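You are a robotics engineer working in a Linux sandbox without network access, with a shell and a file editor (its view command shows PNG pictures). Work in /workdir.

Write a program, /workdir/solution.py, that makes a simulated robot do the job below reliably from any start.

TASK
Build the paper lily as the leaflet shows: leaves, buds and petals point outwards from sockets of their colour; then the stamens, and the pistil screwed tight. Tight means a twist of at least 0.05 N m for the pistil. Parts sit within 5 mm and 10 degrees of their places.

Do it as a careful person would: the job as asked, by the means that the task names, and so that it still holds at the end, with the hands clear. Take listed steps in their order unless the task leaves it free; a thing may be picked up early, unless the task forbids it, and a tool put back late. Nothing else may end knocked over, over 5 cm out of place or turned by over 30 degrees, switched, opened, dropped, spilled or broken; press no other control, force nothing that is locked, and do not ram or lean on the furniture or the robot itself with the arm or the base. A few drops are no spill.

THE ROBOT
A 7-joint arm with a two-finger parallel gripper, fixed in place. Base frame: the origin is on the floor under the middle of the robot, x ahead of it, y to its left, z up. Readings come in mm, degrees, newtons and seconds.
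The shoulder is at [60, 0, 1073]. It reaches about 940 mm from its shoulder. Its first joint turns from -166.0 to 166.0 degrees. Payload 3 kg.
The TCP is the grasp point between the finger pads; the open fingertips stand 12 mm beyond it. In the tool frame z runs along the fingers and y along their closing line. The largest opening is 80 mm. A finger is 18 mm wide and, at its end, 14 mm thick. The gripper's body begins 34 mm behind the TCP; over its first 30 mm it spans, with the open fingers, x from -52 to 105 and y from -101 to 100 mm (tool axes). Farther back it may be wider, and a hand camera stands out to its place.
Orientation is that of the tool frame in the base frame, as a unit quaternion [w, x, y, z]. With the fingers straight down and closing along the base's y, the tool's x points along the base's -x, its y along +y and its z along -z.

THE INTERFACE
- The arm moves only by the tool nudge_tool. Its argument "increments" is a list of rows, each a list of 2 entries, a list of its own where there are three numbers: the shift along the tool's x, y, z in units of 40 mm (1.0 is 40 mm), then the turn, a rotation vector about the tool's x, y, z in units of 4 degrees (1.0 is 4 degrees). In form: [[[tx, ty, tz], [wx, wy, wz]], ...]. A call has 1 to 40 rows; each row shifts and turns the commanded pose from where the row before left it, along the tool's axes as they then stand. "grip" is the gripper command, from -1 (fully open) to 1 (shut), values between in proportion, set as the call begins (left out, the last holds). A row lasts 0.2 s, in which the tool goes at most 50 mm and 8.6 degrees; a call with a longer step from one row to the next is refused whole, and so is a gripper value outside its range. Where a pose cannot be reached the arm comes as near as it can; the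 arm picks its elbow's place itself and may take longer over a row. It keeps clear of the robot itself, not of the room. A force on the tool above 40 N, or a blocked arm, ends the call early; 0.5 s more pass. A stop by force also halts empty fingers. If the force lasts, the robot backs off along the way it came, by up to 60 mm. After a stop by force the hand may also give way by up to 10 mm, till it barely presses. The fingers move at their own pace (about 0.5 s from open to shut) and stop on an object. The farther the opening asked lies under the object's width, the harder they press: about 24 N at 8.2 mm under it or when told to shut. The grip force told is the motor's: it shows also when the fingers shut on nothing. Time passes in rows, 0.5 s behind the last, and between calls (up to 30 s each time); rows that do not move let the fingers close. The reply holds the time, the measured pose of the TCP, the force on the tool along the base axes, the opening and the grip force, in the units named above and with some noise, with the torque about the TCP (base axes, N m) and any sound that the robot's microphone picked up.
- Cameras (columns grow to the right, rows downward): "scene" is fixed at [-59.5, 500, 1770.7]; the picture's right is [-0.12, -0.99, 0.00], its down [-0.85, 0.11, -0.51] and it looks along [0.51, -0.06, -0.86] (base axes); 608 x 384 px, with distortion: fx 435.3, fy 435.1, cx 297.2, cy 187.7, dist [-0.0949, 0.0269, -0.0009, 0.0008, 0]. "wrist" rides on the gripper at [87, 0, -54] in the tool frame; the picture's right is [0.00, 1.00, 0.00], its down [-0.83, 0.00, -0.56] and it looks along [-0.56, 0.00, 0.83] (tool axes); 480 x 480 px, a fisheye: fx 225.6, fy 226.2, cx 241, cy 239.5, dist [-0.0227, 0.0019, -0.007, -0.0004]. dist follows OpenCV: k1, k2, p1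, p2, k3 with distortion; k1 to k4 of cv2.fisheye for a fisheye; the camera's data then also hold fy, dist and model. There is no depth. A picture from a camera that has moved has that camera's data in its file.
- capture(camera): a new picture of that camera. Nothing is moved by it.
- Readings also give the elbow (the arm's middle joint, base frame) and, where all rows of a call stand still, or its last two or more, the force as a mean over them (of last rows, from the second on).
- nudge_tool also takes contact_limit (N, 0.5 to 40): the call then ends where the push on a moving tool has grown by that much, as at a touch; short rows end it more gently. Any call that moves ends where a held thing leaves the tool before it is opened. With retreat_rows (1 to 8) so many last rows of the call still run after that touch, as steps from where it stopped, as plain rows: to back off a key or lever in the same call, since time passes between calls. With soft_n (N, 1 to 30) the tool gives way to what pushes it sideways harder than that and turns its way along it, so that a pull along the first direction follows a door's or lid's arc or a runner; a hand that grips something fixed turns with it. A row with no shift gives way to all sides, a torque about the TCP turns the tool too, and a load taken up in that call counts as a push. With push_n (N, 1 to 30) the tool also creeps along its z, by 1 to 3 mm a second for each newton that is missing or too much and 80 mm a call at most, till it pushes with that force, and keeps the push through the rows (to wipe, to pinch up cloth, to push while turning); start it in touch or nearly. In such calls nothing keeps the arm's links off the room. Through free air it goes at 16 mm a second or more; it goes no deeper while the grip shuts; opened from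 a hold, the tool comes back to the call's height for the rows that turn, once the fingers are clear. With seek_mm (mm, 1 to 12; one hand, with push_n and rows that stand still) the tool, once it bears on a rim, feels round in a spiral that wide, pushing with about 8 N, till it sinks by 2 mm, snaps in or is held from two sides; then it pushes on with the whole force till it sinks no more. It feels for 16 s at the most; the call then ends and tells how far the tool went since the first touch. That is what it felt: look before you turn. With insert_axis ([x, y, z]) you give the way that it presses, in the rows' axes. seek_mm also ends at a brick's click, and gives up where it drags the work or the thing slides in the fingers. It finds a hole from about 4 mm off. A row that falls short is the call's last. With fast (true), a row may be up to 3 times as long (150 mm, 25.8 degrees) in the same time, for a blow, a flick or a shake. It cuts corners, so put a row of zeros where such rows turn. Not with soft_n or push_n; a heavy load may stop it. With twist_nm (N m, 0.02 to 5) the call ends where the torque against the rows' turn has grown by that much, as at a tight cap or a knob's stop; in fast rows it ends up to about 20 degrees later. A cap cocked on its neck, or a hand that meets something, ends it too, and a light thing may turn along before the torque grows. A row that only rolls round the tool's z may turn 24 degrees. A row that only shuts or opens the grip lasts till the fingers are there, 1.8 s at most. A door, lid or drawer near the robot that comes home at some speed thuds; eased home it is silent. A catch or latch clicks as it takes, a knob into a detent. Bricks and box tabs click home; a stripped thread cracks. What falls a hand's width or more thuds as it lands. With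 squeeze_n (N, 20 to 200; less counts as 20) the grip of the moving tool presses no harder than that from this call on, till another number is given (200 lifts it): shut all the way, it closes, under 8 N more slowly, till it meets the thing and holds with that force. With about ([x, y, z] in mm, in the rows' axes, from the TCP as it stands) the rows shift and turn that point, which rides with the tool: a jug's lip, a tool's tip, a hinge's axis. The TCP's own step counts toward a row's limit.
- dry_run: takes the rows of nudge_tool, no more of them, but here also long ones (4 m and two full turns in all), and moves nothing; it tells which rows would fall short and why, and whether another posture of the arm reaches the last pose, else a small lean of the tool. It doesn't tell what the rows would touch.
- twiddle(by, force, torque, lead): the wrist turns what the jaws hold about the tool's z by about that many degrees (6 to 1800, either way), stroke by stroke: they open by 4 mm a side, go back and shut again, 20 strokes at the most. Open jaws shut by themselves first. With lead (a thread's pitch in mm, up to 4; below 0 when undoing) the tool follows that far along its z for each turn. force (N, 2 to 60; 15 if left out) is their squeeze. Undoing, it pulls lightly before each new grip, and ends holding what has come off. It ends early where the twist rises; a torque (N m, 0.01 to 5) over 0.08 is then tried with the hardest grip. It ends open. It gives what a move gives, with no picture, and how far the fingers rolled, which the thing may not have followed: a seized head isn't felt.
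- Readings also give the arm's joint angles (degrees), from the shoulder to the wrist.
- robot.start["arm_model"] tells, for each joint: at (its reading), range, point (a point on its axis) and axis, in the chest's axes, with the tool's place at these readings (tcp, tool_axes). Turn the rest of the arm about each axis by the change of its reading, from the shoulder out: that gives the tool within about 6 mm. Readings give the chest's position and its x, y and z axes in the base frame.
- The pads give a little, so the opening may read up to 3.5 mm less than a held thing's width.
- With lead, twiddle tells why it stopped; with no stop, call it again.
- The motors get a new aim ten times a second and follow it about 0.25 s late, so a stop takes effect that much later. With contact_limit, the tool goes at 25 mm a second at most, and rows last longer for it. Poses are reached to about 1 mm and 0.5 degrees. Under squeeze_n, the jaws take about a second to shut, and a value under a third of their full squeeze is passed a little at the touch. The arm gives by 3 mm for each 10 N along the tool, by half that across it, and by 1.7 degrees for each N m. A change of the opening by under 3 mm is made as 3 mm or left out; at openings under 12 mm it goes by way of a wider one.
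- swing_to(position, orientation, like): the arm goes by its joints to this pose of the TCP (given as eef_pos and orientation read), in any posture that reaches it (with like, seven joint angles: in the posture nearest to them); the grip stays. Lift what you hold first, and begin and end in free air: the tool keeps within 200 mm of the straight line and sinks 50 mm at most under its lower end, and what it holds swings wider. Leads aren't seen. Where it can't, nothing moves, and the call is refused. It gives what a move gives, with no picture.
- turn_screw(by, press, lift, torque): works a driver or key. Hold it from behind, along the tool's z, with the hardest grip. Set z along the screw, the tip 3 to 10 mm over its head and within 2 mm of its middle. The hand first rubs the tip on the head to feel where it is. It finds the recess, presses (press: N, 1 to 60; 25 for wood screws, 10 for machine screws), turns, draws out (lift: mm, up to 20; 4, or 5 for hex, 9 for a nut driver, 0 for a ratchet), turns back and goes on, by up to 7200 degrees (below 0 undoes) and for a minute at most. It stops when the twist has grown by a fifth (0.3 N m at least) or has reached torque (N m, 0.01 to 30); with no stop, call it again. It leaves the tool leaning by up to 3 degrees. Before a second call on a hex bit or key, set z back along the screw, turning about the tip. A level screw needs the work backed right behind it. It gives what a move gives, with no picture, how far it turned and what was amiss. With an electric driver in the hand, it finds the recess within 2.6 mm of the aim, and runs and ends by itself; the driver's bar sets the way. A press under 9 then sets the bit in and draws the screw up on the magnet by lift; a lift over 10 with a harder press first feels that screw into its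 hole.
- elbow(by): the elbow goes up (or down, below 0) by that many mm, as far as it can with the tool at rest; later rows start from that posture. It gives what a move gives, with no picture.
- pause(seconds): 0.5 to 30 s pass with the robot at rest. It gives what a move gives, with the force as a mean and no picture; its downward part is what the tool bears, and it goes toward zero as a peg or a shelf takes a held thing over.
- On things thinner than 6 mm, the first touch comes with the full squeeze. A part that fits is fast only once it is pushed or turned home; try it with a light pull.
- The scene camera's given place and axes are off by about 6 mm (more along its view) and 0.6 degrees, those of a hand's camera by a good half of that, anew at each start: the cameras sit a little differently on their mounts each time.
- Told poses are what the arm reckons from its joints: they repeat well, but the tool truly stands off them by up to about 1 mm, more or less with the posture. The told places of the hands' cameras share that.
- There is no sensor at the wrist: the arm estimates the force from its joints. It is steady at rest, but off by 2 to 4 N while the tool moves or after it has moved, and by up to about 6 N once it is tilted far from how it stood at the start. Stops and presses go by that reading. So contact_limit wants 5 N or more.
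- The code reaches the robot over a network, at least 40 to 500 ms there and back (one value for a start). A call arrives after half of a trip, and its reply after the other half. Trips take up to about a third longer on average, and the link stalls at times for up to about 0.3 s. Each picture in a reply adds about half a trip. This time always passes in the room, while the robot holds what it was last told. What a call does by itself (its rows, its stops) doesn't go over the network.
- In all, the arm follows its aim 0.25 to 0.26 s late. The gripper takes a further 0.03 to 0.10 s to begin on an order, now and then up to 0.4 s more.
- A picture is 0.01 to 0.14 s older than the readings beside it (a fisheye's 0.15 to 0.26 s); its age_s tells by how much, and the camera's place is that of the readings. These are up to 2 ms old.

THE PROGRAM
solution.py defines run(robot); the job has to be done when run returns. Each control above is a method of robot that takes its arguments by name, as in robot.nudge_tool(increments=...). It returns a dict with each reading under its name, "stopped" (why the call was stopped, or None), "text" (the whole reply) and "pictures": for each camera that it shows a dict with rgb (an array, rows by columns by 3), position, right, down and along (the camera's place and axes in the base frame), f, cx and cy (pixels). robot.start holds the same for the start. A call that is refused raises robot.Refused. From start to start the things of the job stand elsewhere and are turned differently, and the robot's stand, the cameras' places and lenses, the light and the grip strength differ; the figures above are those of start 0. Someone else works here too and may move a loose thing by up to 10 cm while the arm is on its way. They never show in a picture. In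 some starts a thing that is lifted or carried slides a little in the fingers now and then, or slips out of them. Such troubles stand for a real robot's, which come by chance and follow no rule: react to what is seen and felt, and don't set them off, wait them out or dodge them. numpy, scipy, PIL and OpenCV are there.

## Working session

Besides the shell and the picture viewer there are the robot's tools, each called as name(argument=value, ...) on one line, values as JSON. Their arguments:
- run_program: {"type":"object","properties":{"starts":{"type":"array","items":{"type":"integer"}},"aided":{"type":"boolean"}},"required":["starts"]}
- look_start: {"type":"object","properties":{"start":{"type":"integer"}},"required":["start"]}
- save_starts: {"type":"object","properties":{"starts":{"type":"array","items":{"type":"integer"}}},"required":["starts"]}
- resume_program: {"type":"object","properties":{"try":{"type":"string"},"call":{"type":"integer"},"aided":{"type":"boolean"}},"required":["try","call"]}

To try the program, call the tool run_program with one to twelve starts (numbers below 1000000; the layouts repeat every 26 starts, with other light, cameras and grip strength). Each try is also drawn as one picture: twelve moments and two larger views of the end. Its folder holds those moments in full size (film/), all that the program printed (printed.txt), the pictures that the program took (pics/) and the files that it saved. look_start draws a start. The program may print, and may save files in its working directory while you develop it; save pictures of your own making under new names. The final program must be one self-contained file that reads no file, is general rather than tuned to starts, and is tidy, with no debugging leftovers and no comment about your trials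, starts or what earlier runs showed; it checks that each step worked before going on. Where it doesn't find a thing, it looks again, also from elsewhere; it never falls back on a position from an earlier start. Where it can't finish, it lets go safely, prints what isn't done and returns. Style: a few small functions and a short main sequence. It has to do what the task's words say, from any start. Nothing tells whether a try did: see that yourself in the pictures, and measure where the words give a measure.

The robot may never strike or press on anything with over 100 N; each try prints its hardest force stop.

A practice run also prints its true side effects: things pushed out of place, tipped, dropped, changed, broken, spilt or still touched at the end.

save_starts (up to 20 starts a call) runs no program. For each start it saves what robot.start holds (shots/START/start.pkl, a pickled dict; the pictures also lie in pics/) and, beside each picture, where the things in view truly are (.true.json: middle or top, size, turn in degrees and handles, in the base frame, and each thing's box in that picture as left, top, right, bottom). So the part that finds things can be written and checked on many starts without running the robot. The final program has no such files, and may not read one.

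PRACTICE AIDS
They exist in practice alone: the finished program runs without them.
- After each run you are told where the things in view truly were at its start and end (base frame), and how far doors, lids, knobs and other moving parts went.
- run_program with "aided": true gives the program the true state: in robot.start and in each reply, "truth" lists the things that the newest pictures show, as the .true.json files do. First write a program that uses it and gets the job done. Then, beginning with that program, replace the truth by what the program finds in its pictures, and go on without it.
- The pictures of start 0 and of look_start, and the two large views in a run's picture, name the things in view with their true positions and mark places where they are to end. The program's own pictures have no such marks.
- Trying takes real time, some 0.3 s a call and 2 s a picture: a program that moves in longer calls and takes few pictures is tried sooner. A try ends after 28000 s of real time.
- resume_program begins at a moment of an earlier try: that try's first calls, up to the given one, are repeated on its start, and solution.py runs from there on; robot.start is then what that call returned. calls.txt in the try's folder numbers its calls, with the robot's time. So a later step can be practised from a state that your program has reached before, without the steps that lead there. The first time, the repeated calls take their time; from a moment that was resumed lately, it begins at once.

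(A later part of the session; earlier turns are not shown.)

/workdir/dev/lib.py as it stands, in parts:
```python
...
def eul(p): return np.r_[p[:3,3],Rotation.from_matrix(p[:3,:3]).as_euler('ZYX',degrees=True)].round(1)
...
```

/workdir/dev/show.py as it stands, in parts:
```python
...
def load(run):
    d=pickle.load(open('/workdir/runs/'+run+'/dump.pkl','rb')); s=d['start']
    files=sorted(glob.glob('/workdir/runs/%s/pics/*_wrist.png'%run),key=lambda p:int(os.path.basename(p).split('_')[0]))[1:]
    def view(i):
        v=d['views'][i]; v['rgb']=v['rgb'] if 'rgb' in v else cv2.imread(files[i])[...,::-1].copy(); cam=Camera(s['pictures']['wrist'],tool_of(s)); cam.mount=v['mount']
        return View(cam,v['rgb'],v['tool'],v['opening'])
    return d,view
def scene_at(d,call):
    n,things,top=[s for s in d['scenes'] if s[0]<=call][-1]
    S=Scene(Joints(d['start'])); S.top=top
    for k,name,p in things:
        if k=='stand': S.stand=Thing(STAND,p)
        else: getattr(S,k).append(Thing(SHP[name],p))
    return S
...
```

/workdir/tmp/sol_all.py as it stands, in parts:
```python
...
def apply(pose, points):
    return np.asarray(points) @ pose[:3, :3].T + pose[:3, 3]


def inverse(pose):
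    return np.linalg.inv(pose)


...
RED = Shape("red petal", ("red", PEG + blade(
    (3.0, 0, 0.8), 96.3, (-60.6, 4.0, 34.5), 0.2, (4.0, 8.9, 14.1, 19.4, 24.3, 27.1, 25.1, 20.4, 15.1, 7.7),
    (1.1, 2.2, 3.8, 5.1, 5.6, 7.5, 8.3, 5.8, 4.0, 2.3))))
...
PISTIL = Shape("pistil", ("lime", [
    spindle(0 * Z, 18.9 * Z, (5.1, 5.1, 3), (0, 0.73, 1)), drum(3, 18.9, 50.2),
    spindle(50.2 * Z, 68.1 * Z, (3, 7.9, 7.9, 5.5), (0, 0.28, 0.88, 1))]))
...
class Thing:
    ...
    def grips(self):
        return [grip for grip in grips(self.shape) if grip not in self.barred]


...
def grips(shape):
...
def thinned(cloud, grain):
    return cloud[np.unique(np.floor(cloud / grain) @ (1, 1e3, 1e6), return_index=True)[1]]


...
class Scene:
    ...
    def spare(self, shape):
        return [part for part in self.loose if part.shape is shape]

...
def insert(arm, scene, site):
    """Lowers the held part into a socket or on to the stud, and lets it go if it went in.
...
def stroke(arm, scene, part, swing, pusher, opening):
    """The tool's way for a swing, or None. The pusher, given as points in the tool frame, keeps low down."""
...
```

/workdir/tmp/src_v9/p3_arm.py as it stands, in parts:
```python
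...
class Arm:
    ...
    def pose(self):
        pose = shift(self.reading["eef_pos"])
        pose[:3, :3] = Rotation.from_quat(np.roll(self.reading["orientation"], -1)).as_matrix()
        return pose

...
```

```bash
cd /workdir && S=330 P=60 C=4 ./py dev/show.py 050_start46 $(./lg 050_start46 916 916 find_again | awk '{print $2}' | head -1) $(./lg 050_start46 1487 1487 find_again | awk '{print $2}' | head -1) $(./lg 050_start46 1532 1532 find_again | awk '{print $2}' | head -1) $(./lg 050_start46 2090 2108 find_again | awk '{print $2}' | tail -1).0 v$(./lg 050_start46 2090 2108 find_again | awk '{print $7}' | tail -1)
```

```text
(no output)
```

View /workdir/tmp/a.png

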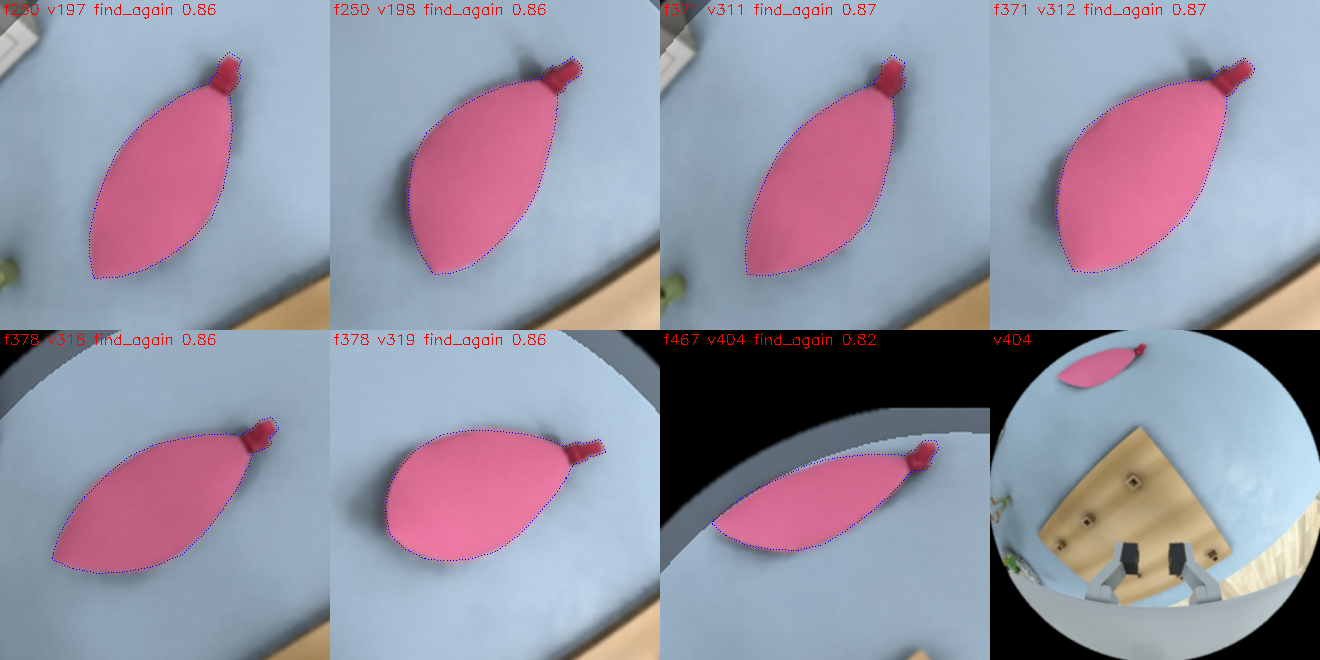

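```bash
cd /workdir && cat > tmp/t.py <<'EOF'
import sys; sys.path.insert(0,'dev')
from show import *
import types
d,view=load('050_start46'); S=scene_at(d,960)
part=min(S.spare(RED),key=lambda p:np.linalg.norm(p.middle-(890,210,750))); print(eul(part.pose))
arm=types.SimpleNamespace(joints=S.joints)
P=apply(inverse(grips(PISTIL)[0].tool), PISTIL.skin)
skin=thinned(part.skin,3); root=part.pose[:3,3]; spans=np.linalg.norm(skin-root,axis=1)
belly=skin[np.where(spans > 25, skin[:, 2], np.inf).argmin()]; print('belly',apply(inverse(part.pose),belly), 'root',root)
path=stroke(arm,S,part,(belly,root,-90),P,14)
im=np.full((600,600,3),255,np.uint8); c=part.middle
def px(p): return np.int32((p[...,1::-1]-c[1::-1])*-3.5+300)
for p in part.skin[np.argsort(part.skin[:,2])]: cv2.circle(im,tuple(px(p)),3,(int((p[2]-738)*9),0,200),-1)
for k,t in enumerate(path):
    q=apply(t,P); low=q[q[:,2]<760]
    print(k,round(cKDTree(part.skin).query(q)[0].min(),1),end='; ')
    if k%4==0: cv2.polylines(im,[cv2.convexHull(px(low))],True,(0,150,0),1)
cv2.circle(im,tuple(px(belly)),5,(0,0,0),-1); cv2.imwrite('tmp/a.png',im)
EOF
./py tmp/t.py; sed -n 978,990p runs/050_start46/calls.txt | cut -c1-200; sed -n '/^class Arm/,$p' src/p3_arm.py
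```

```text
[932.1 190.3 749.  153.6 -27.2 178.8]
belly [ 40.91 -26.9   31.63] root [932.13 190.28 748.99]
0 3.4; 1 1.4; 2 0.8; 3 1.2; 4 2.8; 5 6.7; 6 11.1; 7 15.6; 8 19.5; 9 23.1; 10 26.4; 11 29.6; 12 32.8; 13 35.8; 14 38.4; 15 40.8; 16 43.0; 17 44.8; 18 46.3; 19 47.5; 978 1336.1 s nudge_tool
979 1336.2 s capture
980 1342.5 s nudge_tool
981 1344.0 s nudge_tool
982 1345.4 s nudge_tool
983 1346.6 s nudge_tool
984 1347.7 s nudge_tool
985 1349.7 s nudge_tool
986 1357.8 s nudge_tool
987 1359.5 s nudge_tool
988 1368.3 s nudge_tool
989 1369.5 s nudge_tool
990 1371.1 s nudge_tool
class Arm:
    """The robot's controls in terms of poses."""
    STILL = [[0, 0, 0], [0, 0, 0]]

    def __init__(self, robot):
        self.robot, self.reading = robot, robot.start
        self.joints = Joints(robot.start)
        self.camera = Camera(robot.start["pictures"]["wrist"], self.pose)
        self.aim = self.pose
        self.held = None  # a part, with its pose in the tool frame
        self.grasp = None  # that pose as it was measured after the part last moved in the fingers

    @property
    def pose(self):
        pose = shift(self.reading["eef_pos"])
        pose[:3, :3] = Rotation.from_quat(np.roll(self.reading["orientation"], -1)).as_matrix()
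        return pose

    @property
    def angles(self):
        return np.array(self.reading["joint angles"])

    @property
    def opening(self):
        return self.reading["opening"]

    def call(self, control, **arguments):
        try:
            self.reading = getattr(self.robot, control)(**arguments)
        except self.robot.Refused as refusal:
            raise Trouble(str(refusal)) from None
        if self.reading["stopped"]:
            self.aim = self.pose
        if self.held and self.opening < 3:
            raise Trouble(f"the {self.held.shape.name} slipped out of the fingers")
        return self.reading["stopped"]

    def glide(self, *goals, step=45.0, rest=0, **options):
        """Moves the tool along straight lines. Returns why it stopped short, or None."""
        rows = []
        for start, goal in zip((self.aim, *goals), goals):
            twist, (distance, angle) = difference(start, goal), apart(start, goal)
            count = int(max(distance / step, angle / min(8, step))) + 1
            for row in range(count):
                axes = twisted(start, twist * row / count)[:3, :3]
                rows.append([(twist[:3] @ axes / count / 40).tolist(), (twist[3:] @ axes / count / 4).tolist()])
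        rows += [self.STILL] * rest
        for first in range(0, len(rows), 40):
            self.aim = goal
            if stopped := self.call("nudge_tool", increments=rows[first:first + 40], **options):
                if "row's line" in stopped:
                    self.aim = twisted(start, twist * (difference(start, self.pose)[:3] @ twist[:3]) / distance ** 2)
                return stopped
            if "out of reach" in self.reading["text"]:
                self.aim = self.pose
                break
        if (apart(self.pose, goal) > (3, 2)).any():  # the arm may still be on its way
            self.call("nudge_tool", increments=[self.STILL] * 4)
        return "the arm fell short" if (apart(self.pose, goal) > (6, 4)).any() else None

    def go(self, *goals, **options):
        """A glide through free air, which has to arrive."""
        if stopped := self.glide(*goals, **options):
            raise Trouble(stopped)

    def settle(self, goal, **options):
        """Moves to a pose and takes out most of what the arm falls short by."""
        self.go(goal, step=10, rest=2, **options)
        for _ in range(2):
            error = difference(self.pose, goal)
            if apart(self.pose, goal).max() > 0.55:
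                self.aim = twisted(goal, -0.75 * error)
                self.go(goal, rest=2, **options)

    def swing(self, goal, angles):
        orientation = np.roll(Rotation.from_matrix(goal[:3, :3]).as_quat(), 1)
        if stopped := self.call("swing_to", position=goal[:3, 3].tolist(), orientation=orientation.tolist(),
                                like=angles.tolist()):
            raise Trouble(stopped)
        self.aim = goal

    def open(self, width):
        self.call("nudge_tool", increments=[self.STILL] * 2, grip=1 - min(width, 80) / 40)

    def shut(self, force):
        self.call("nudge_tool", increments=[self.STILL] * 2, grip=1, squeeze_n=force)

    def look(self):
        self.call("nudge_tool", increments=[self.STILL])
        picture = self.robot.capture(camera="wrist")["pictures"]["wrist"]
        return View(self.camera, picture["rgb"], self.pose, self.opening)
```

View /workdir/tmp/a.png

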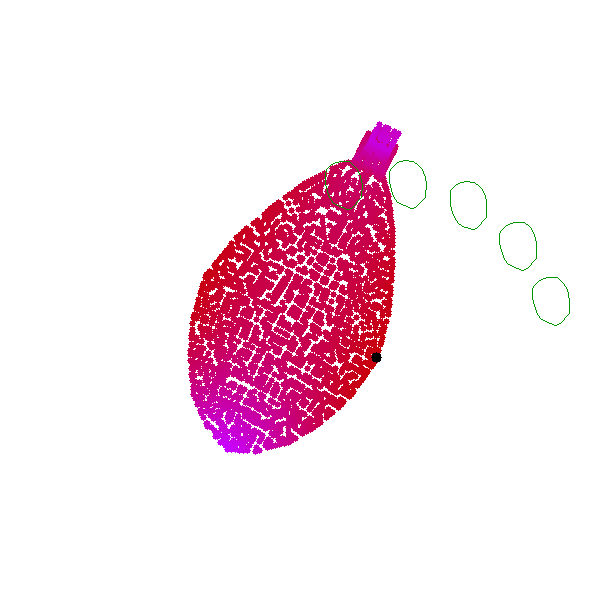

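```bash
cd /workdir && cp -r src tmp/src_v10 && sed -n 1,20p src/p0_head.py && sed -n 60,96p src/p0_head.py && grep -n "def stretch" -A6 src/*.py && cat dev/tail.py | head -120
```

```text
"""Builds the paper lily. Lengths are in mm, angles in degrees, poses are 4 x 4 matrices."""
from contextlib import suppress
from copy import copy
from dataclasses import dataclass, field, replace
from functools import cached_property, lru_cache
from itertools import chain, product

import cv2
import numpy as np
from scipy import ndimage
from scipy.spatial import ConvexHull, cKDTree
from scipy.spatial.transform import Rotation

TABLE = 740.0
SHOULDER = np.array([60.0, 0.0, 1073.0])
MAST = np.array([-160.0, 165.0])  # the pole on the robot's plate
X, Y, Z = np.eye(3)
CHANCE = np.random.default_rng(0)  # makes a second try differ from the first



def pivoted(pivot, axis, angle):
    """A turn about an axis through a point."""
    return shift(pivot) @ turn(axis, angle) @ shift(-pivot)


def difference(pose, other):
    """The twist that takes a pose to another."""
    rotation = Rotation.from_matrix(other[:3, :3] @ pose[:3, :3].T)
    return np.r_[other[:3, 3] - pose[:3, 3], rotation.as_rotvec(degrees=True)]


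def apart(pose, other):
    """Distance and angle between two poses."""
    return np.linalg.norm(difference(pose, other).reshape(2, 3), axis=1)


def tilt(pose):
    return np.degrees(np.arccos(np.clip(pose[2, 2], -1, 1)))


def azimuth(vector):
    return np.degrees(np.arctan2(vector[1], vector[0]))


def heading(angle):
    return turn(Z, angle)[:3, 0]


def radius(position):
    return np.linalg.norm((position - SHOULDER)[..., :2], axis=-1)


def downward(camera_side, lean=0.0):
    """A tool that points down, leaning its fingers towards the camera's side."""
    return turn(Z, camera_side) @ turn(Y, -lean) @ turn(X, 180)

src/p3_arm.py:56:def stretch(tool):
src/p3_arm.py-57-    """The least distance from the shoulder to the wrist for a tool pose; the arm spans 719 mm."""
src/p3_arm.py-58-    shoulder = apply(inverse(tool), SHOULDER) + 210 * Z
src/p3_arm.py-59-    return np.hypot(np.hypot(*shoulder[:2]) - 88, shoulder[2])
src/p3_arm.py-60-
src/p3_arm.py-61-
src/p3_arm.py-62-class Arm:


# ======== development hooks (not part of the final program)
import pickle as _pk, time as _time, traceback as _tb, sys as _sys
_L = open('log.txt', 'w'); _V = []; _F = []; _S = {'n': 0, 'arm': None, 'depth': 0, 'scene': None}; _t0 = _time.process_time()
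def _rss(): import resource; return resource.getrusage(resource.RUSAGE_SELF).ru_maxrss // 1024
def _eul(p): return ' '.join('%.1f' % v for v in np.r_[p[:3, 3], Rotation.from_matrix(p[:3, :3]).as_euler('ZYX', degrees=True)])
def _v(a): return ' '.join('%.1f' % v for v in np.ravel(a))
def _log(*a):
    print('c%d' % _S['n'], '  ' * _S['depth'], *a, file=_L, flush=True)
def _desc(g, sh):
    e = Rotation.from_matrix(((turn(Y, 17.7) if sh is BUD else np.eye(4)) @ g.tool @ turn(X, 180))[:3, :3]).as_euler('XYZ', degrees=True)
    return 'r%.0fl%.0f%s' % (e[0], e[1], 'i' if abs(e[2]) > 90 else 'o')
_call = Arm.call
def _c(self, control, **k):
    _S['n'] += 1; _S['arm'] = self
    r = _call(self, control, **k)
    snd = [l for l in self.reading['text'].split('\n') if 'sound' in l.lower() or 'heard' in l.lower()]
    if snd: _log('SOUND', snd)
    if r or 'squeeze_n' in k or control != 'nudge_tool':
        _log(control, {a: b for a, b in k.items() if a in ('contact_limit', 'squeeze_n', 'by')}, 'op %.1f g%.0f' % (self.opening, self.reading['gripper_force']), 'F', _v(self.reading['contact_force']), (r or '')[:90] if control != 'twiddle' else (r, _v(self.pose[:3, 3]), self.reading['text'][:300]))
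    return r
Arm.call = _c
_look = Arm.look
def _l(self):
    v = _look(self); _S['n'] += 1; v.n = len(_V)
    _V.append(dict(tool=v.tool, opening=v.opening, mount=self.camera.mount, call=_S['n'], angles=self.angles)); return v
Arm.look = _l
_refine = refine
def refine(shape, pose, views, doubt=(6, 10), reaches=(6, 4, 3, 2, 1.5), held=False):
    frame = views[0].tool if held else np.eye(4)
    p, q = _refine(shape, pose, views, doubt, reaches, held); who = _sys._getframe(1)
    while who.f_code.co_name.startswith('<'): who = who.f_back
    who = who.f_code.co_name
    if who not in ('search', 'find_holders', 'find_stand', 'find_furniture', 'track', 'find_swung'): _fit(who, shape, pose, p, q, views, frame)
    _S['q'] = _S.get('q', [])[-1:] + [q]
    return p, q
def _fit(who, shape, pose, p, q, views, frame, extra=''):
    _log('f%d' % len(_F), who, shape.name, 'v', *[v.n for v in views], 'q %.2f' % q + extra, 'd', _v(difference(pose, p)))
    _F.append((shape.name, frame @ pose, frame @ p, [v.n for v in views], q, who))
_track = track
def track(shape, pose, views, doubt, held=False):
    frame = views[0].tool if held else np.eye(4)
    p, q = _track(shape, pose, views, doubt, held)
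    _fit(_sys._getframe(1).f_code.co_name, shape, pose, p, q, views, frame, ' (%.2f %.2f)' % tuple(_S['q'])); return p, q
_search = search
def search(shape, spot, views):
    p, q = _search(shape, spot, views); _fit('search', shape, shift(spot), p, q, views, np.eye(4)); return p, q
def _wrap(name, before=None, after=None):
    f = globals().get(name)
    if f is None: return
    def g(*a, **k):
        if before: _log(name, before(*a, **k))
        _S['depth'] += 1
        try: r = f(*a, **k)
        finally: _S['depth'] -= 1
        if after: _log(name, '->', after(r, *a, **k))
        return r
    globals()[name] = g
_ti = Trouble.__init__
def _tr(self, *a): _ti(self, *a); _log('TROUBLE', *a); _S.setdefault('tr', []).append('c%d %s' % (_S['n'], str(a[0])[:60]))
Trouble.__init__ = _tr
def _site(s): return '%s(%s)' % (s.socket.shape.name[:5] if s.socket else 'table%d' % s.cost, _eul(s.pose))
def _snap(scene):
    if scene.stand: _S.setdefault('scenes', []).append((_S['n'], [(k, t.shape.name, t.pose.copy()) for k in ('furniture', 'loose', 'mounted') for t in getattr(scene, k)] + [('stand', 'stand', scene.stand.pose.copy())], scene.top))
    if len(_S.get('scenes', [])) % 5 == 1: _dump()
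    return ''
def _dump(): _pk.dump(dict(views=_V, fits=_F, scenes=_S['scenes'], start=_S['start']), open('dump.pkl', 'wb'))
_wrap('advance', lambda arm, sc, sh: '=== %s m%d cpu%d %dMB' % (sh.name, len(sc.mounted), _time.process_time() - _t0, _rss()) + _snap(sc))
_wrap('inspect', None, lambda r, arm, sc, p: p.shape.name + ' ' + _eul(p.pose) + ' r%d low %.1f' % (radius(p.middle), p.skin[:, 2].min() - TABLE) + _snap(sc))
_wrap('carry', lambda arm, sc, p, v, m, *a: 'none' if not m.grip else '%.1f %s %s gap %.1f' % (m.cost, _desc(m.grip, p.shape), _site(m.target), m.target.gap(m.grip)))
_glide = Arm.glide
def _g(self, *goals, **k):
    r = _glide(self, *goals, **k)
    if r == 'the arm fell short' or 'push_n' in k: _log('PUSH' if 'push_n' in k else 'SHORT', _v(difference(goals[-1], self.pose)), 'z %.1f' % (self.pose[2, 3] - TABLE), 'F', _v(self.reading['contact_force']), 'st %d' % stretch(goals[-1]), *([self.angles.round().astype(int), self.reading['text'][:160].replace('\n', '|')] if r else []))
    return r
Arm.glide = _g
_wrap('take_hold', None, lambda r, arm, sc, p, g, v: 'held-plan ' + _v(difference(inverse(g.tool), arm.held.pose)))
_wrap('insert', lambda arm, sc, s: _site(s) + ' gap %.1f' % s.gap(held_grip(arm)) + _snap(sc))
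_wrap('let_go', lambda arm, sc, p: 'off ' + _v(difference(np.eye(4), inverse(p) @ arm.pose @ arm.held.pose)))
_wrap('lay', lambda arm, sc, s, *a: _site(s))
for _n in ('free_hand', 'swing_over', 'seek', 'coax', 'clear', 'shift_stand', 'tighten', 'gather'): _wrap(_n, lambda *a: '')
_wrap('stroke', None, lambda r, arm, sc, p, w, pu, op: 'op%d x%d about x%d %d ' % (op, *apply(inverse(p.pose), [w[1], w[0]])[:, 0], w[2]) + (_desc(Grip(turn(Z, -azimuth(r[0][:3, 3] - SHOULDER)) @ r[0], 0, 0), None) + ' at ' + _v(apply(inverse(p.pose), apply(r[0], 12 * Z))) + ' st%d' % max(map(stretch, r)) + ' exp ' + _eul(pivoted(w[0], Z, w[2]) @ p.pose) if r else 'none'))
_wrap('locate_stand', None, lambda r, arm, sc: _eul(sc.stand.pose))
_wrap('survey', None, lambda r, arm, sc, *a: 'stand %s r%d loose %d' % (_eul(sc.stand.pose), radius(sc.stand.pose[:3, 3]), len(sc.loose)) + _snap(sc))
_si = Scene.__init__
def _s(self, *a): _si(self, *a); _S['scene'] = self
Scene.__init__ = _s
_run = run
def run(robot):
    _S['start'] = dict(robot.start)
    try: _run(robot)
    except Exception: _log(_tb.format_exc()); print(_tb.format_exc()[-400:])
    sc = _S['scene']; _snap(sc)
    print('mounted', len(sc.mounted), 'calls', _S['n'], 'cpu %d' % (_time.process_time() - _t0), 'MB', _rss(), 'troubles', len(_S.get('tr', [])))
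    _dump()
_find_swung = find_swung
def find_swung(shape, pose, view):
    p = _find_swung(shape, pose, view); _fit('find_swung', shape, pose, p, 0, [view], view.tool); return p
_review = Scene.review
def _rv(self, views):
    a = [(agreement(p.shape, p.pose[None], [v.behind(*self.things(p, *self.furniture)) for v in views])[0], p.shape.name[:2]) for p in self.mounted]
    if a and (min(a)[0] < -0.03 or len(a) == 13): _log('REVIEW v', *[v.n for v in views], *['%s%.2f' % (n, x) for x, n in a])
    _review(self, views)
Scene.review = _rv
_wrap('board_stayed', None, lambda r, sc, p, b, a: '%s %s' % (r, np.round(_S['q'], 2)))
```

```bash
cd /workdir && wc -l src/*.py && cat src/p6_moves.py
```

```text
   96 src/p0_head.py
  209 src/p1_shapes.py
  402 src/p2_vision.py
  152 src/p3_arm.py
  265 src/p4_plan.py
  163 src/p5_scene.py
  535 src/p6_moves.py
  167 src/p7_job.py
 1989 total


# ---------------------------------------------------------------- getting about

def raised(tool, height):
    """A tool pose at another height, drawn in or pushed out as far as the arm's reach asks for."""
    tool = shift(0, 0, height - tool[2, 3]) @ tool
    outward = heading(azimuth(tool[:3, 3] - SHOULDER))
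    while tool[2, 3] > 950 and stretch(tool) > 705:
        tool = shift(-5 * outward) @ tool
    while stretch(tool) < 255:
        tool = shift(5 * outward) @ tool
    return tool


def crossing(arm, goal, height):
    """Tool poses across the table at a height, turning as the joints do, and the joint angles on the way."""
    start, end = raised(arm.aim, height), raised(goal, height)
    here, there = arm.joints.solve(start, arm.angles), arm.joints.solve(end, arm.joints.solve(goal))
    if here is None or there is None:
        return [], []
    count = int(max(apart(start, end)[0] / 40, abs(there - here).max() / 7)) + 2
    angles = np.linspace(here, there, count)
    arc = np.linspace(*((radius(pose[:3, 3]), azimuth(pose[:3, 3] - SHOULDER)) for pose in (start, end)), count)
    poses = [placed(pose, (*SHOULDER[:2], height) + reach * heading(side))
             for pose, (reach, side) in zip(arm.joints.forward(angles)[0], arc)]
    return [start, *poses[1:-1], end], angles


def swing_over(arm, goal):
    """Changes the arm's posture high over the table; by way of a plain one, if it cannot be done at once."""
    above, angles = raised(goal, 1100), arm.joints.solve(goal)
    if angles is None:
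        raise Trouble("the place is out of reach")
    arm.glide(raised(arm.aim, max(arm.aim[2, 3], 950)), raised(arm.aim, 1100))
    try:
        arm.swing(above, angles)
    except Trouble:
        side = azimuth(arm.aim[:3, 3] - SHOULDER)
        plain = placed(downward(side), SHOULDER + 500 * heading(side) + 30 * Z)
        arm.swing(plain, arm.joints.solve(plain))
        arm.swing(above, angles)


def travel(arm, scene, goal):
    """Moves the hand up, across and down to a pose, keeping as low as there is room."""
    cloud = thinned(scene.cloud(), 8)
    obstacles = cKDTree(cloud)

    def clear(tool, angles):
        load = apply(tool @ arm.held.pose, arm.held.shape.corners) if arm.held else tool[None, :3, 3]
        return (slack(tool, arm.opening, cloud) >= 15 and forearm_clear(arm.joints, angles, cloud, 0)
                and load[:, 2].min() > TABLE + 15 and obstacles.query(load)[0].min() > 18)
    for height in np.arange(max(arm.aim[2, 3], goal[2, 3]), 1200, 25):
        path, angles = crossing(arm, goal, height)
        if path and all(map(clear, path, angles)):
            rise = path[:1] if height > arm.aim[2, 3] + 1 else []
            arrived = not arm.glide(*rise, *path[1:]) and abs(arm.angles - angles[-1]).max() < 60
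            break
    else:
        arrived = False
    if not arrived or arm.joints.solve(goal, arm.angles) is None:
        swing_over(arm, goal)
        arm.go(raised(goal, min(height, 1100)), step=30)
    if apart(arm.aim, goal)[0] > 1:
        arm.go(goal, step=30)


def within_reach(arm, tool, cloud):
    angles = arm.joints.solve(tool, margin=5) if 270 < stretch(tool) < 712 else None
    return angles is not None and forearm_clear(arm.joints, angles, cloud)


def look_at(arm, scene, spot, side, offset):
    """A view of a spot from above, with the camera off it by an offset and on about the given side of the hand."""
    cloud = thinned(scene.cloud(), 8)
    offset = offset - np.clip(radius(spot + offset) - 860, 0, 150) * heading(azimuth(spot - SHOULDER))
    for height, swivel, lean in product(range(160, 440, 40), (0, 40, -40, 90, -90, 180), (15, 30, 0, 45)):
        tool = downward(side + swivel, lean)
        tool = placed(tool, spot + offset + height * Z - tool[:3, :3] @ arm.camera.mount[:3, 3])
        if stretch(tool) < 700 and slack(tool, arm.opening, cloud, 25) >= 25 and within_reach(arm, tool, cloud):
            travel(arm, scene, tool)
            return arm.look()
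    raise Trouble("no place to look from")


def look_around(arm, scene, spot):
    """Views of a spot from four sides, as far as the hand gets there."""
    views = []
    for side in azimuth(spot - SHOULDER) + np.array([-20, -100, -180, -265]):
        with suppress(Trouble):
            views.append(look_at(arm, scene, spot + 90 * Z, side, 75 * heading(side)))
    return views or sweep(arm, scene)


def look_down(arm, scene, stations, height):
    """Views from some stations round the robot, given by reach and side; never quite the same ones twice."""
    views = []
    for reach, side in CHANCE.uniform(-1, 1, 2) * (20, 6) + stations:
        travel(arm, scene, placed(downward(side - 8, 25), (*SHOULDER[:2], height) + reach * heading(side)))
        views.append(arm.look())
    return views


def sweep(arm, scene):
    """Views of the whole table, as far as it is within reach."""
    sides = azimuth((FLOOR_PLAN - SHOULDER)[scene.top & (radius(FLOOR_PLAN) < 900)].T)
    sides = np.linspace(min(sides.max() - 11, 100), max(sides.min() + 11, -100), 5)
    return look_down(arm, scene, [*product([510], sides), *product([710], sides[::-1])], 1060)


# ---------------------------------------------------------------- keeping track of things

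def gather(scene, views, area):
    """Adds the parts within an area that are not accounted for."""
    for view in views:
        view.blot(view.visible, [EASEL.skin], scene.furniture[0].pose)
        for thing in (scene.stand, *scene.loose, *scene.mounted):
            coloured = [piece for piece, colour in zip(thing.shape.pieces, thing.shape.colours) if colour != "stone"]
            view.blot(view.unexplained, coloured, thing.pose)
    area = area & scene.bare
    levels = [(shape, area, MARKS[shape][3]) for shape in MARKS]
    if scene.mounted:  # a part may have fallen on the flower
        levels += [(shape, area & footprint(scene.stand.middle[None], 150), range(35, 180, 15)) for shape in MARKS]
    for shape, region, heights in levels:
        if count := scene.missing(shape) - len(scene.spare(shape)):
            known = [part for part in scene.things() if part.shape is shape]
            scene.loose += find_parts(shape, count, views, region, heights, known)


def survey(arm, scene):
    """Finds the furniture, and all else on the table that is not accounted for."""
    if not scene.stand:
        scene.top = find_table(look_down(arm, scene, [(450, -60), (450, 0), (450, 60)], 1170))
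    views = sweep(arm, scene)
    if not scene.stand:
        calibrate(arm.camera, views)
    scene.top = find_table(views)
    leaflet, boards = find_furniture(views, scene.top)
    scene.furniture = [leaflet, *boards]
    scene.stand = scene.stand or Thing(STAND, find_stand(STAND, views, scene.top & scene.bare)[0])
    gather(scene, views + (locate_stand(arm, scene) if scene.mounted else []), True)
    scene.furniture += [holder for board in boards for holder in find_holders(views, board)]


def locate_stand(arm, scene):
    """Measures the stand from four sides, and follows it if it has moved. Returns the views."""
    for _ in range(4):
        spot, flower = scene.stand.pose[:3, 3], scene.flower()
        views = look_around(arm, scene, spot)
        pose, quality = track(flower, scene.stand.pose, views, (2, 2, 0.3, 0.03, 0.03, 2))
        if quality < 0.5:
            found = find_stand(flower, views, footprint(spot[None], 160))
            pose, quality = found if found[1] > quality else (pose, quality)
        if quality < 0.3:
            pose = find_stand(flower, sweep(arm, scene), scene.top & scene.bare)[0]
        scene.move_stand(pose)
        if quality > 0.3 and np.linalg.norm(pose[:3, 3] - spot) < 15:
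            return views
    raise Trouble("the stand is not to be seen")


def settled(scene, part, pose, views):
    """A fitted pose, corrected by what the part rests on. A lying pistil's is unrolled, as its flats do not show."""
    shape, corners = part.shape, apply(pose, part.shape.corners)
    if corners[:, 2].min() > TABLE + 2 and gap_in_plan(corners, scene.cloud(part)) > 4:
        lower, quality = refine(shape, grounded(shape, pose), views, (3, 3, 0.3, 3, 3, 3), (4, 3, 2, 1.5))
        pose = lower if quality > 0.4 else pose
    if shape is PISTIL and tilt(pose) > 30:
        return pose @ turn(Z, azimuth(pose[2]) + 90)
    height = apply(pose, PEG[0])[:, 2].min() - TABLE
    if shape in RESTING and height < 15 and tilt(pose) < 90:  # the peg's end is on the table or on a board
        return shift(0, 0, round(height, -1) - height) @ pose
    return pose


def find_again(scene, part, views):
    """The pose of a part about its last place, and how well it fits."""
    pose, quality = track(part.shape, part.pose, views, part.doubt)
    quality -= absurdity(part.shape, pose)
    if quality > 0.75:
        return pose, quality
    found = search(part.shape, apply(pose, MARKS[part.shape][0]), views)
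    margin = 0.3 if quality > 0.3 and scene.sits(Thing(part.shape, pose)) else 0.1
    return found if found[1] > quality + margin else (pose, quality)


def inspect(arm, scene, part):
    """Measures a loose part from close by and returns the views. If it is not there, it is sought nearby."""
    side, views = azimuth(part.middle - SHOULDER), []
    for offset in (55 * heading(side + 90), 100 * heading(side + 30)):
        pair = [look_at(arm, scene, part.middle, side, sign * offset) for sign in (-1, 1)]
        scene.follow(pair, part.middle)
        views += [view.behind(scene.stand, *scene.mounted) for view in pair]
        pose, quality = find_again(scene, part, views)
        if quality > 0.65:
            break
    if quality > 0.4:
        part.pose = settled(scene, part, pose, views)
        return views
    seek(arm, scene, part)
    raise Trouble(f"the {part.shape.name} is not where it was")


def seek(arm, scene, part):
    """Forgets a part, and looks for what lies about its last place."""
    scene.loose.remove(part)
    gather(scene, look_around(arm, scene, part.middle), footprint(part.middle[None], 170))


def find_swung(shape, pose, view):
    """The likeliest pose of a held part that has swung or slid far between the pads."""
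    starts = [shift(slide * Z) @ pivoted(7 * Z, Y, angle) @ pose for angle, slide in product(range(-88, 89, 8), (0, 4))]
    poses, qualities = zip(*(refine(shape, start, [view], (3, 0.6, 3, 2, 5, 2), WIDE, held=True) for start in starts))
    return poses[np.argmax(qualities + agreement(shape, view.tool @ poses, [view]).clip(max=0.3))]


def fit_held(arm, view, fit):
    """The held part's pose in the tool frame, and how well it fits a view."""
    pose, doubt = arm.grasp, np.repeat([0.6, 2.0], 3)
    if arm.opening < 8.6 and abs(pose[1, 1]) > 0.7:  # a collar that is pressed flat can only move along the pads
        pose = twisted(pose, np.r_[-pose[1, 3] * Y, np.degrees(np.cross(pose[:3, 1], Y)) * np.sign(pose[1, 1])])
        doubt[[1, 3, 5]] /= 5
    return fit(arm.held.shape, pose, [view], doubt, held=True)


def see_held(arm):
    """Measures how the part sits in the fingers, out in the open. Returns the view past it, and how well it shows."""
    view, part = arm.look(), arm.held
    pose, quality = fit_held(arm, view, track)
    part.pose = pose if quality > 0.3 else find_swung(part.shape, arm.grasp, view)
    if (apart(arm.grasp, part.pose) > (1.5, 4)).any():
        arm.grasp = part.pose
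    return view.behind(Thing(part.shape, view.tool @ part.pose)), quality


# ---------------------------------------------------------------- handling parts

def pick(arm, scene, part, grip, views):
    """Brings the fingers round a part, and takes it."""
    planned = part.pose @ grip.tool
    arm.open(grip.opening)
    travel(arm, scene, planned @ shift(0, 0, -HOVER))
    view = arm.look().behind(scene.stand, *scene.mounted)
    pose, quality = refine(part.shape, part.pose, [view], (2, 4))
    if quality < 0.3 or np.linalg.norm(apply(pose - part.pose, part.shape.middle)) > 7:
        raise Trouble(f"the {part.shape.name} is not under the fingers")
    part.pose = refine(part.shape, part.pose, views + [view], part.doubt, (4, 3, 2, 1.5))[0]
    tool = part.pose @ grip.tool
    if slack(tool, grip.opening, scene.cloud(part), 0) < -1.2:  # no room to lean as the closer look asks for
        tool = placed(planned, apply(tool, 8 * Z)) @ shift(0, 0, -8)
    arm.settle(tool @ shift(0, 0, -14))
    arm.glide(tool, step=3, contact_limit=8)
    part.doubt = LYING
    if apart(arm.pose, tool)[0] > 3:
        raise Trouble(f"the fingers meet something on the way to the {part.shape.name}")
    take_hold(arm, scene, part, grip, view)


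def pinch(arm, part, grip):
    """Shuts the fingers on a part; once more and a little higher, if their tips catch the rim of its socket."""
    force = 20 if part.shape in (BUD, STAMENS) else 25
    arm.shut(force)
    if part.plugged and arm.opening > grip.width + 1.5:
        arm.open(grip.opening)
        arm.settle(shift(0, 0, 1.2) @ arm.pose)
        arm.shut(force)
    if abs(arm.opening - grip.width) > 4:
        arm.open(grip.opening + 4)
        raise Trouble(f"the fingers missed the {part.shape.name}")


def take_hold(arm, scene, part, grip, before):
    """Takes a part, lifts it and looks at how it sits."""
    pinch(arm, part, grip)
    scene.loose.remove(part)
    arm.held, place, plugged = part, part.pose, part.plugged
    arm.grasp = part.pose = inverse(arm.pose) @ place
    if plugged:  # a peg that leans in its socket would jam
        peg = place @ shift(-8 * Z)
        arm.go(placed(turn(Z, azimuth(peg[:3, 0])), peg[:3, 3]) @ inverse(peg) @ arm.aim, step=1.5, rest=1)
    arm.go(shift(0, 0, 20) @ arm.aim, step=3 if plugged else 5)
    arm.go(shift(0, 0, 20) @ arm.aim, step=15)
    after, quality = see_held(arm)
    if plugged and place[2, 3] < TABLE + 30 and scene.boards and not board_stayed(scene, part, before, after):
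        arm.glide(shift(0, 0, -40) @ arm.aim, step=2)
        let_go(arm, scene, place)
        raise Trouble(f"the {part.shape.name} sticks in its holder")
    if quality < 0.3:
        raise Trouble(f"the {part.shape.name} sits badly in the fingers")
    arm.grasp = part.pose


def board_stayed(scene, part, before, after):
    """Whether the board stayed behind: it shows in its place in two views, or the part's peg shows bare."""
    board = min(scene.boards, key=lambda board: apart(board.pose, after.tool)[0])
    first, second = (refine(BOARD, board.pose, [view], np.divide(FLAT, 4))[1] for view in (before, after))
    peg = Shape("peg", (part.shape.colours[-1], PEG[:1]))
    return second > first * (0.8 - agreement(peg, (after.tool @ part.pose)[None], [after])[0])


def held_grip(arm):
    return Grip(inverse(arm.held.pose), arm.opening + 0.5, 0)


def give_up(arm, scene, pose):
    """Counts the held part as loose again, in the pose in which it is expected to end."""
    part, arm.held = arm.held, None
    part.pose = pose
    scene.loose.append(part)
    return part


def let_go(arm, scene, pose):
    """Opens the fingers a little and backs away along them."""
    give_up(arm, scene, pose)
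    arm.open(max(arm.opening + RELEASE + 0.5, 13))
    arm.go(arm.aim @ shift(0, 0, -HOVER), step=8)


def check_holder(arm, scene, site):
    """Measures the holder of a site from above, and forgets it if it does not show as an empty one."""
    holder, spot = site.socket, site.pose[:3, 3]
    view = look_at(arm, scene, spot, azimuth(spot - SHOULDER), 0 * Z)
    pose, quality = refine(HOLDER, holder.pose, [view], (3, 3, 0.1, 0.01, 0.01, 0.01), (5, 3, 2, 1.5))
    if quality < 0.18:
        scene.furniture.remove(holder)
        raise Trouble("the holder is not where it was")
    holder.pose = pose


def locate_seat(arm, scene, site, view, height):
    """Measures a socket in a view from above and in a second one, with the held part at a height over it."""
    base, pose = site.socket, site.socket.pose
    if base is scene.stand:
        pose, quality = track(scene.flower(), pose, [view], (1, 1, 0.2, 0.02, 0.02, 1))
        if quality < 0.3 and agreement(scene.flower(), pose[None], [view])[0] < -0.1:  # not just hidden by the part
            raise Trouble("the stand is not where it was")
    arm.settle(shift(0, 0, height) @ pose @ site.seat @ held_grip(arm).tool)
    close = arm.look().behind(Thing(site.shape, arm.pose @ arm.held.pose))
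    views = [view.behind(*scene.mounted), close.behind(*scene.mounted)]
    pose = refine(base.shape, pose, views, (1, 1, 0.4, 0.02, 0.02, 0.7), (4, 3, 2, 1.5))[0]
    if base is scene.stand:
        scene.move_stand(shift(0, 0, base.pose[2, 3] - pose[2, 3]) @ pose)
    return pose @ site.seat


def hover(arm, scene, site, height):
    """Holds the part at a height over its socket and measures it. Returns the view, and how well the part shows."""
    travel(arm, scene, shift(0, 0, height) @ site.socket.pose @ site.seat @ held_grip(arm).tool)
    view, quality = see_held(arm)
    if quality < 0.3:
        raise Trouble(f"the {site.shape.name} sits badly in the fingers")
    return view, quality


def likely_spots(scene, site, grasp):
    """Spots round the measured middle of a socket, and the odds that the peg goes in at each."""
    spots = np.mgrid[-4:4.1:0.25, -4:4.1:0.25].reshape(2, -1).T
    sight = unit(apply(inverse(grasp), LENS))[:2]  # the camera tells least about what is off along its view
    astray = spots - (1.0 * (site.shape is LEAF and site.socket is scene.stand), 0)
    return spots, np.exp(-(astray ** 2).sum(1) / 3 + (astray @ sight) ** 2 / 5)


def insert(arm, scene, site):
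    """Lowers the held part into a socket or on to the stud, and lets it go if it went in.

    The rim slopes, so the height at which a try is stopped tells how far off the middle it was.
    A part that is hidden down in the flower is lifted and looked at, and put back the same way if it was in.
    """
    lead, grasp, width, entered = LEADS.get(site.shape, 11), arm.held.pose, arm.opening, False
    limit = 6.5 if site.shape is BUD and width > 9 else 9
    spots, odds = likely_spots(scene, site, grasp)

    def inside(offset):
        return offset[2] < lead - 3.7 and np.linalg.norm(offset[:2]) < 3.5 and abs(arm.opening - width) < 1
    view, shown = hover(arm, scene, site, lead + 60)
    for _ in range(9):
        grip, spot = held_grip(arm), spots[odds.argmax()]
        if site.gap(grip) == np.inf or apart(grasp, arm.held.pose)[1] > 10:
            return
        seat = locate_seat(arm, scene, site, view, lead + 12)
        tool, last = seat @ shift(spot, 0) @ grip.tool, np.clip(3, site.gap(grip) - 1.5, site.gap(grip) + 1.5)
        arm.settle(shift(0, 0, lead + 3) @ tool, contact_limit=14)
        arm.glide(shift(0, 0, max(last, lead - 6.5)) @ tool, step=1, contact_limit=limit, rest=1)
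        low = inverse(seat) @ arm.pose
        pose, quality = fit_held(arm, arm.look().behind(scene.stand, *scene.mounted), refine)
        seen = quality > max(0.7 * shown, 0.3)
        offset = apply(low, (pose if seen else arm.held.pose)[:3, 3])
        if inside(offset) and (seen or entered or site.socket is not scene.stand):
            arm.glide(shift(0, 0, last - offset[2]) @ arm.aim, step=1.5, contact_limit=6, rest=1)
            arm.held.doubt = SOCKETED
            return let_go(arm, scene, seat)
        arm.go(shift(0, 0, 15) @ arm.aim, step=4)
        view, shown = hover(arm, scene, site, lead + 60)
        offset = apply(low, arm.held.pose[:3, 3])
        if not (entered := inside(offset)):
            miss = abs(spots - (spot + offset[:2]) / 2).max(1)
            odds *= (miss > 0.8) * (0.1 + np.exp(-0.5 * (lead - 3.3 + np.minimum(miss, 3.6) - offset[2]) ** 2))


def lay(arm, scene, site):
    """Sets the held part on the table."""
    travel(arm, scene, shift(0, 0, 40) @ site.pose @ held_grip(arm).tool)
    see_held(arm)
    tool = shift(0, 0, min(site.gap(held_grip(arm)), 25)) @ site.pose @ held_grip(arm).tool
    arm.settle(shift(0, 0, 4) @ tool)
    arm.glide(shift(0, 0, -0.5) @ tool, step=1.5, contact_limit=8, rest=1)
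    let_go(arm, scene, (site.fall or site).pose)


def put(arm, scene, sites):
    """Puts the held part at the first of some sites that takes it, or else at the best place on the table."""
    def cost(site):
        return site.put(grip) + site.effort(grip) if site.put(grip) < np.inf else np.inf

    def rests():
        part = Thing(arm.held.shape, placed(downward(0) @ arm.held.pose, arm.pose[:3, 3]))
        yield from sorted(scene.rests(part), key=cost)
    grip = held_grip(arm)
    for site in chain(sites, rests()):
        if cost(site) < np.inf:
            (insert if site.socket else lay)(arm, scene, site)
            if not arm.held:
                return
            grip = held_grip(arm)
    raise Trouble(f"there is no place for the {arm.held.shape.name}")


def way_aside(scene, part):
    """The best move of a part to a roomy place on the table."""
    return best_move(scene.source(part), list(scene.rests(part)), part.grips)


def awkwardness(scene, part, pose):
    """How poorly a part would lie in a pose: hard to grip, far off, hemmed in, or near the table's edge."""
    site, middle = Site(part.shape, pose, scene.cloud(part), scene.joints), apply(pose, part.shape.middle)
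    grip = min([20] + [grip.cost + site.take(grip) for grip in grips(part.shape) if grip.cost < 15])
    return (grip + max(radius(pose[:3, 3]) - 750, 0) / 8 + max(radius(middle) - 750, 0) / 20
            + max(50 - scene.inland(middle), 0) / 3
            - min(gap_in_plan(site.others[site.others[:, 2] > site.skin[:, 2].min() + 3], site.skin), 30) / 4)


def swings(scene, part):
    """The free ways to swing a lying part round, best first: the point it turns on, the one to push, and the angle."""
    cloud, skin, root = scene.cloud(part), thinned(part.skin, 3), part.pose[:3, 3]
    spans = np.linalg.norm(skin - root, axis=1)
    belly, tip = skin[np.where(spans > 25, skin[:, 2], np.inf).argmin()], skin[spans.argmax()]
    levers = [(belly, root), (root, belly)] + [(belly, tip)] * int(np.linalg.norm(tip - belly) > 35)
    obstacles = cKDTree(cloud[cloud[:, 2] > skin[:, 2].min() + 3])

    def room(pivot, angles):
        """The least room to other things, and to the table's edge, as the part swings."""
        poses = [pivoted(pivot, Z, angle) for angle in angles]
        return np.minimum((obstacles.query([apply(pose, skin) for pose in poses], distance_upper_bound=5)[0].min(),
                           scene.inland(np.vstack([apply(pose, [root, belly]) for pose in poses]))), (4, 23))
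    free = [(pivot, end, side * angle) for (pivot, end), side, angle in product(levers, (1, -1), (20, 35, 60, 90, 120))
            if (room(pivot, side * np.arange(5, angle + 1, 5)) > room(pivot, [0]) - (2, 5)).all()]
    return sorted(free, key=lambda way: awkwardness(scene, part, pivoted(way[0], Z, way[2]) @ part.pose)
                  + abs(way[2]) / 40 + CHANCE.uniform(0, 2 + len(part.barred)))


def stroke(arm, scene, part, swing, pusher, opening):
    """The tool's way for a swing, or None. The pusher, given as points in the tool frame, keeps low down."""
    (pivot, end, angle), cloud, skin = swing, thinned(scene.cloud(part), 3), part.skin
    trees, point = {False: cKDTree(cloud), True: cKDTree(skin)}, pusher[pusher[:, 2] > pusher[:, 2].max() - 1].mean(0)

    def free(tool, of_part=False):
        return (trees[of_part].query(apply(tool, pusher), distance_upper_bound=3)[0].min() > 1.5 + of_part
                and slack(tool, opening, skin if of_part else cloud, 0) >= 0)
    leans = (0, 20, 35, 46) if opening else (0, 15)  # leaning fingers would sweep the whole part along
    for share, lean, swivel, height in product((0.92, 0.75), leans, (0, 30, -30, 60, -60, 90, -90), (2, 7, 12)):
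        spot = pivot + share * (end - pivot)
        tool = downward(azimuth(spot - SHOULDER) + swivel, lean)
        tool = placed(tool, np.r_[(spot - apply(tool, point))[:2], TABLE + height - apply(tool, pusher)[:, 2].min()])
        arc = [shift(apply(pivoted(pivot, Z, step), spot) - spot) @ tool for step in np.sign(angle) * np.r_[-70:130:5]]
        first = next((index for index in range(14, -1, -1) if free(arc[index], True)), 14)
        path = arc[first:first + abs(angle) // 5 + 2]
        touches = first < 14 and not free(shift(0, 0, 3.5) @ tool, True)
        if touches and all(stretch(tool) < 708 and free(tool) for tool in path) and all(
                free(shift(0, 0, 30) @ tool) and within_reach(arm, tool, cloud) for tool in (path[0], path[-1])):
            return path
    return None


def push(arm, scene, part, swing, path):
    """Swings a part by a gentle stroke."""
    travel(arm, scene, shift(0, 0, 35) @ path[0])
    arm.settle(shift(0, 0, 20) @ path[0])
    arm.glide(path[0], step=3, contact_limit=6)
    arm.glide(*path[1:], step=4, contact_limit=10)
    arm.glide(shift(path[-2][:3, 3] - path[-1][:3, 3]) @ arm.aim, shift(0, 0, 35) @ arm.aim, step=8)
    part.pose = pivoted(swing[0], Z, swing[2]) @ part.pose


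def rake(arm, scene, part, swing, pistil):
    """Swings a part that is too far off for the fingers with the foot of the pistil."""
    views, move = inspect(arm, scene, pistil), way_aside(scene, pistil)
    if not move.grip:
        return coax(arm, scene, pistil)
    pick(arm, scene, pistil, move.grip, views)
    if path := stroke(arm, scene, part, swing, pistil.skin, arm.opening):
        push(arm, scene, part, swing, path)
    put(arm, scene, [move.target])


def coax(arm, scene, part):
    """Frees a part that no grip fits: takes a neighbour away, or swings the part so that it lies more handily."""
    for other in scene.loose:
        if other is not part and gap_in_plan(other.skin, part.skin) < 15 and way_aside(scene, other).grip:
            views = inspect(arm, scene, other)
            if (move := way_aside(scene, other)).grip:
                return carry(arm, scene, other, views, move)
    for swing in swings(scene, part) if not part.plugged else ():
        if path := stroke(arm, scene, part, swing, FINGERTIPS.skin, 0):
            arm.open(0)
            push(arm, scene, part, swing, path)
            return arm.open(30)
        for pistil in scene.spare(PISTIL) if part.shape is not PISTIL else ():
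            if stroke(arm, scene, part, swing, apply(inverse(grips(PISTIL)[0].tool), PISTIL.skin), 16):
                return rake(arm, scene, part, swing, pistil)
    raise Trouble(f"the {part.shape.name} lies where the hand cannot get at it")


def carry(arm, scene, part, views, move, seats=()):
    """Makes a planned move with a part. Without a plan, or after three failures, the part is coaxed instead."""
    part.barred.append(move.grip)
    if not move.grip or len(part.barred) % 4 == 0:
        return coax(arm, scene, part)
    if move.target.socket in scene.furniture:
        check_holder(arm, scene, move.target)
    pick(arm, scene, part, move.grip, views)
    put(arm, scene, [move.target, *seats])
    if move.cost < 50:  # a costlier move leads nowhere in particular, and is not to be made over and over
        part.barred.clear()
```

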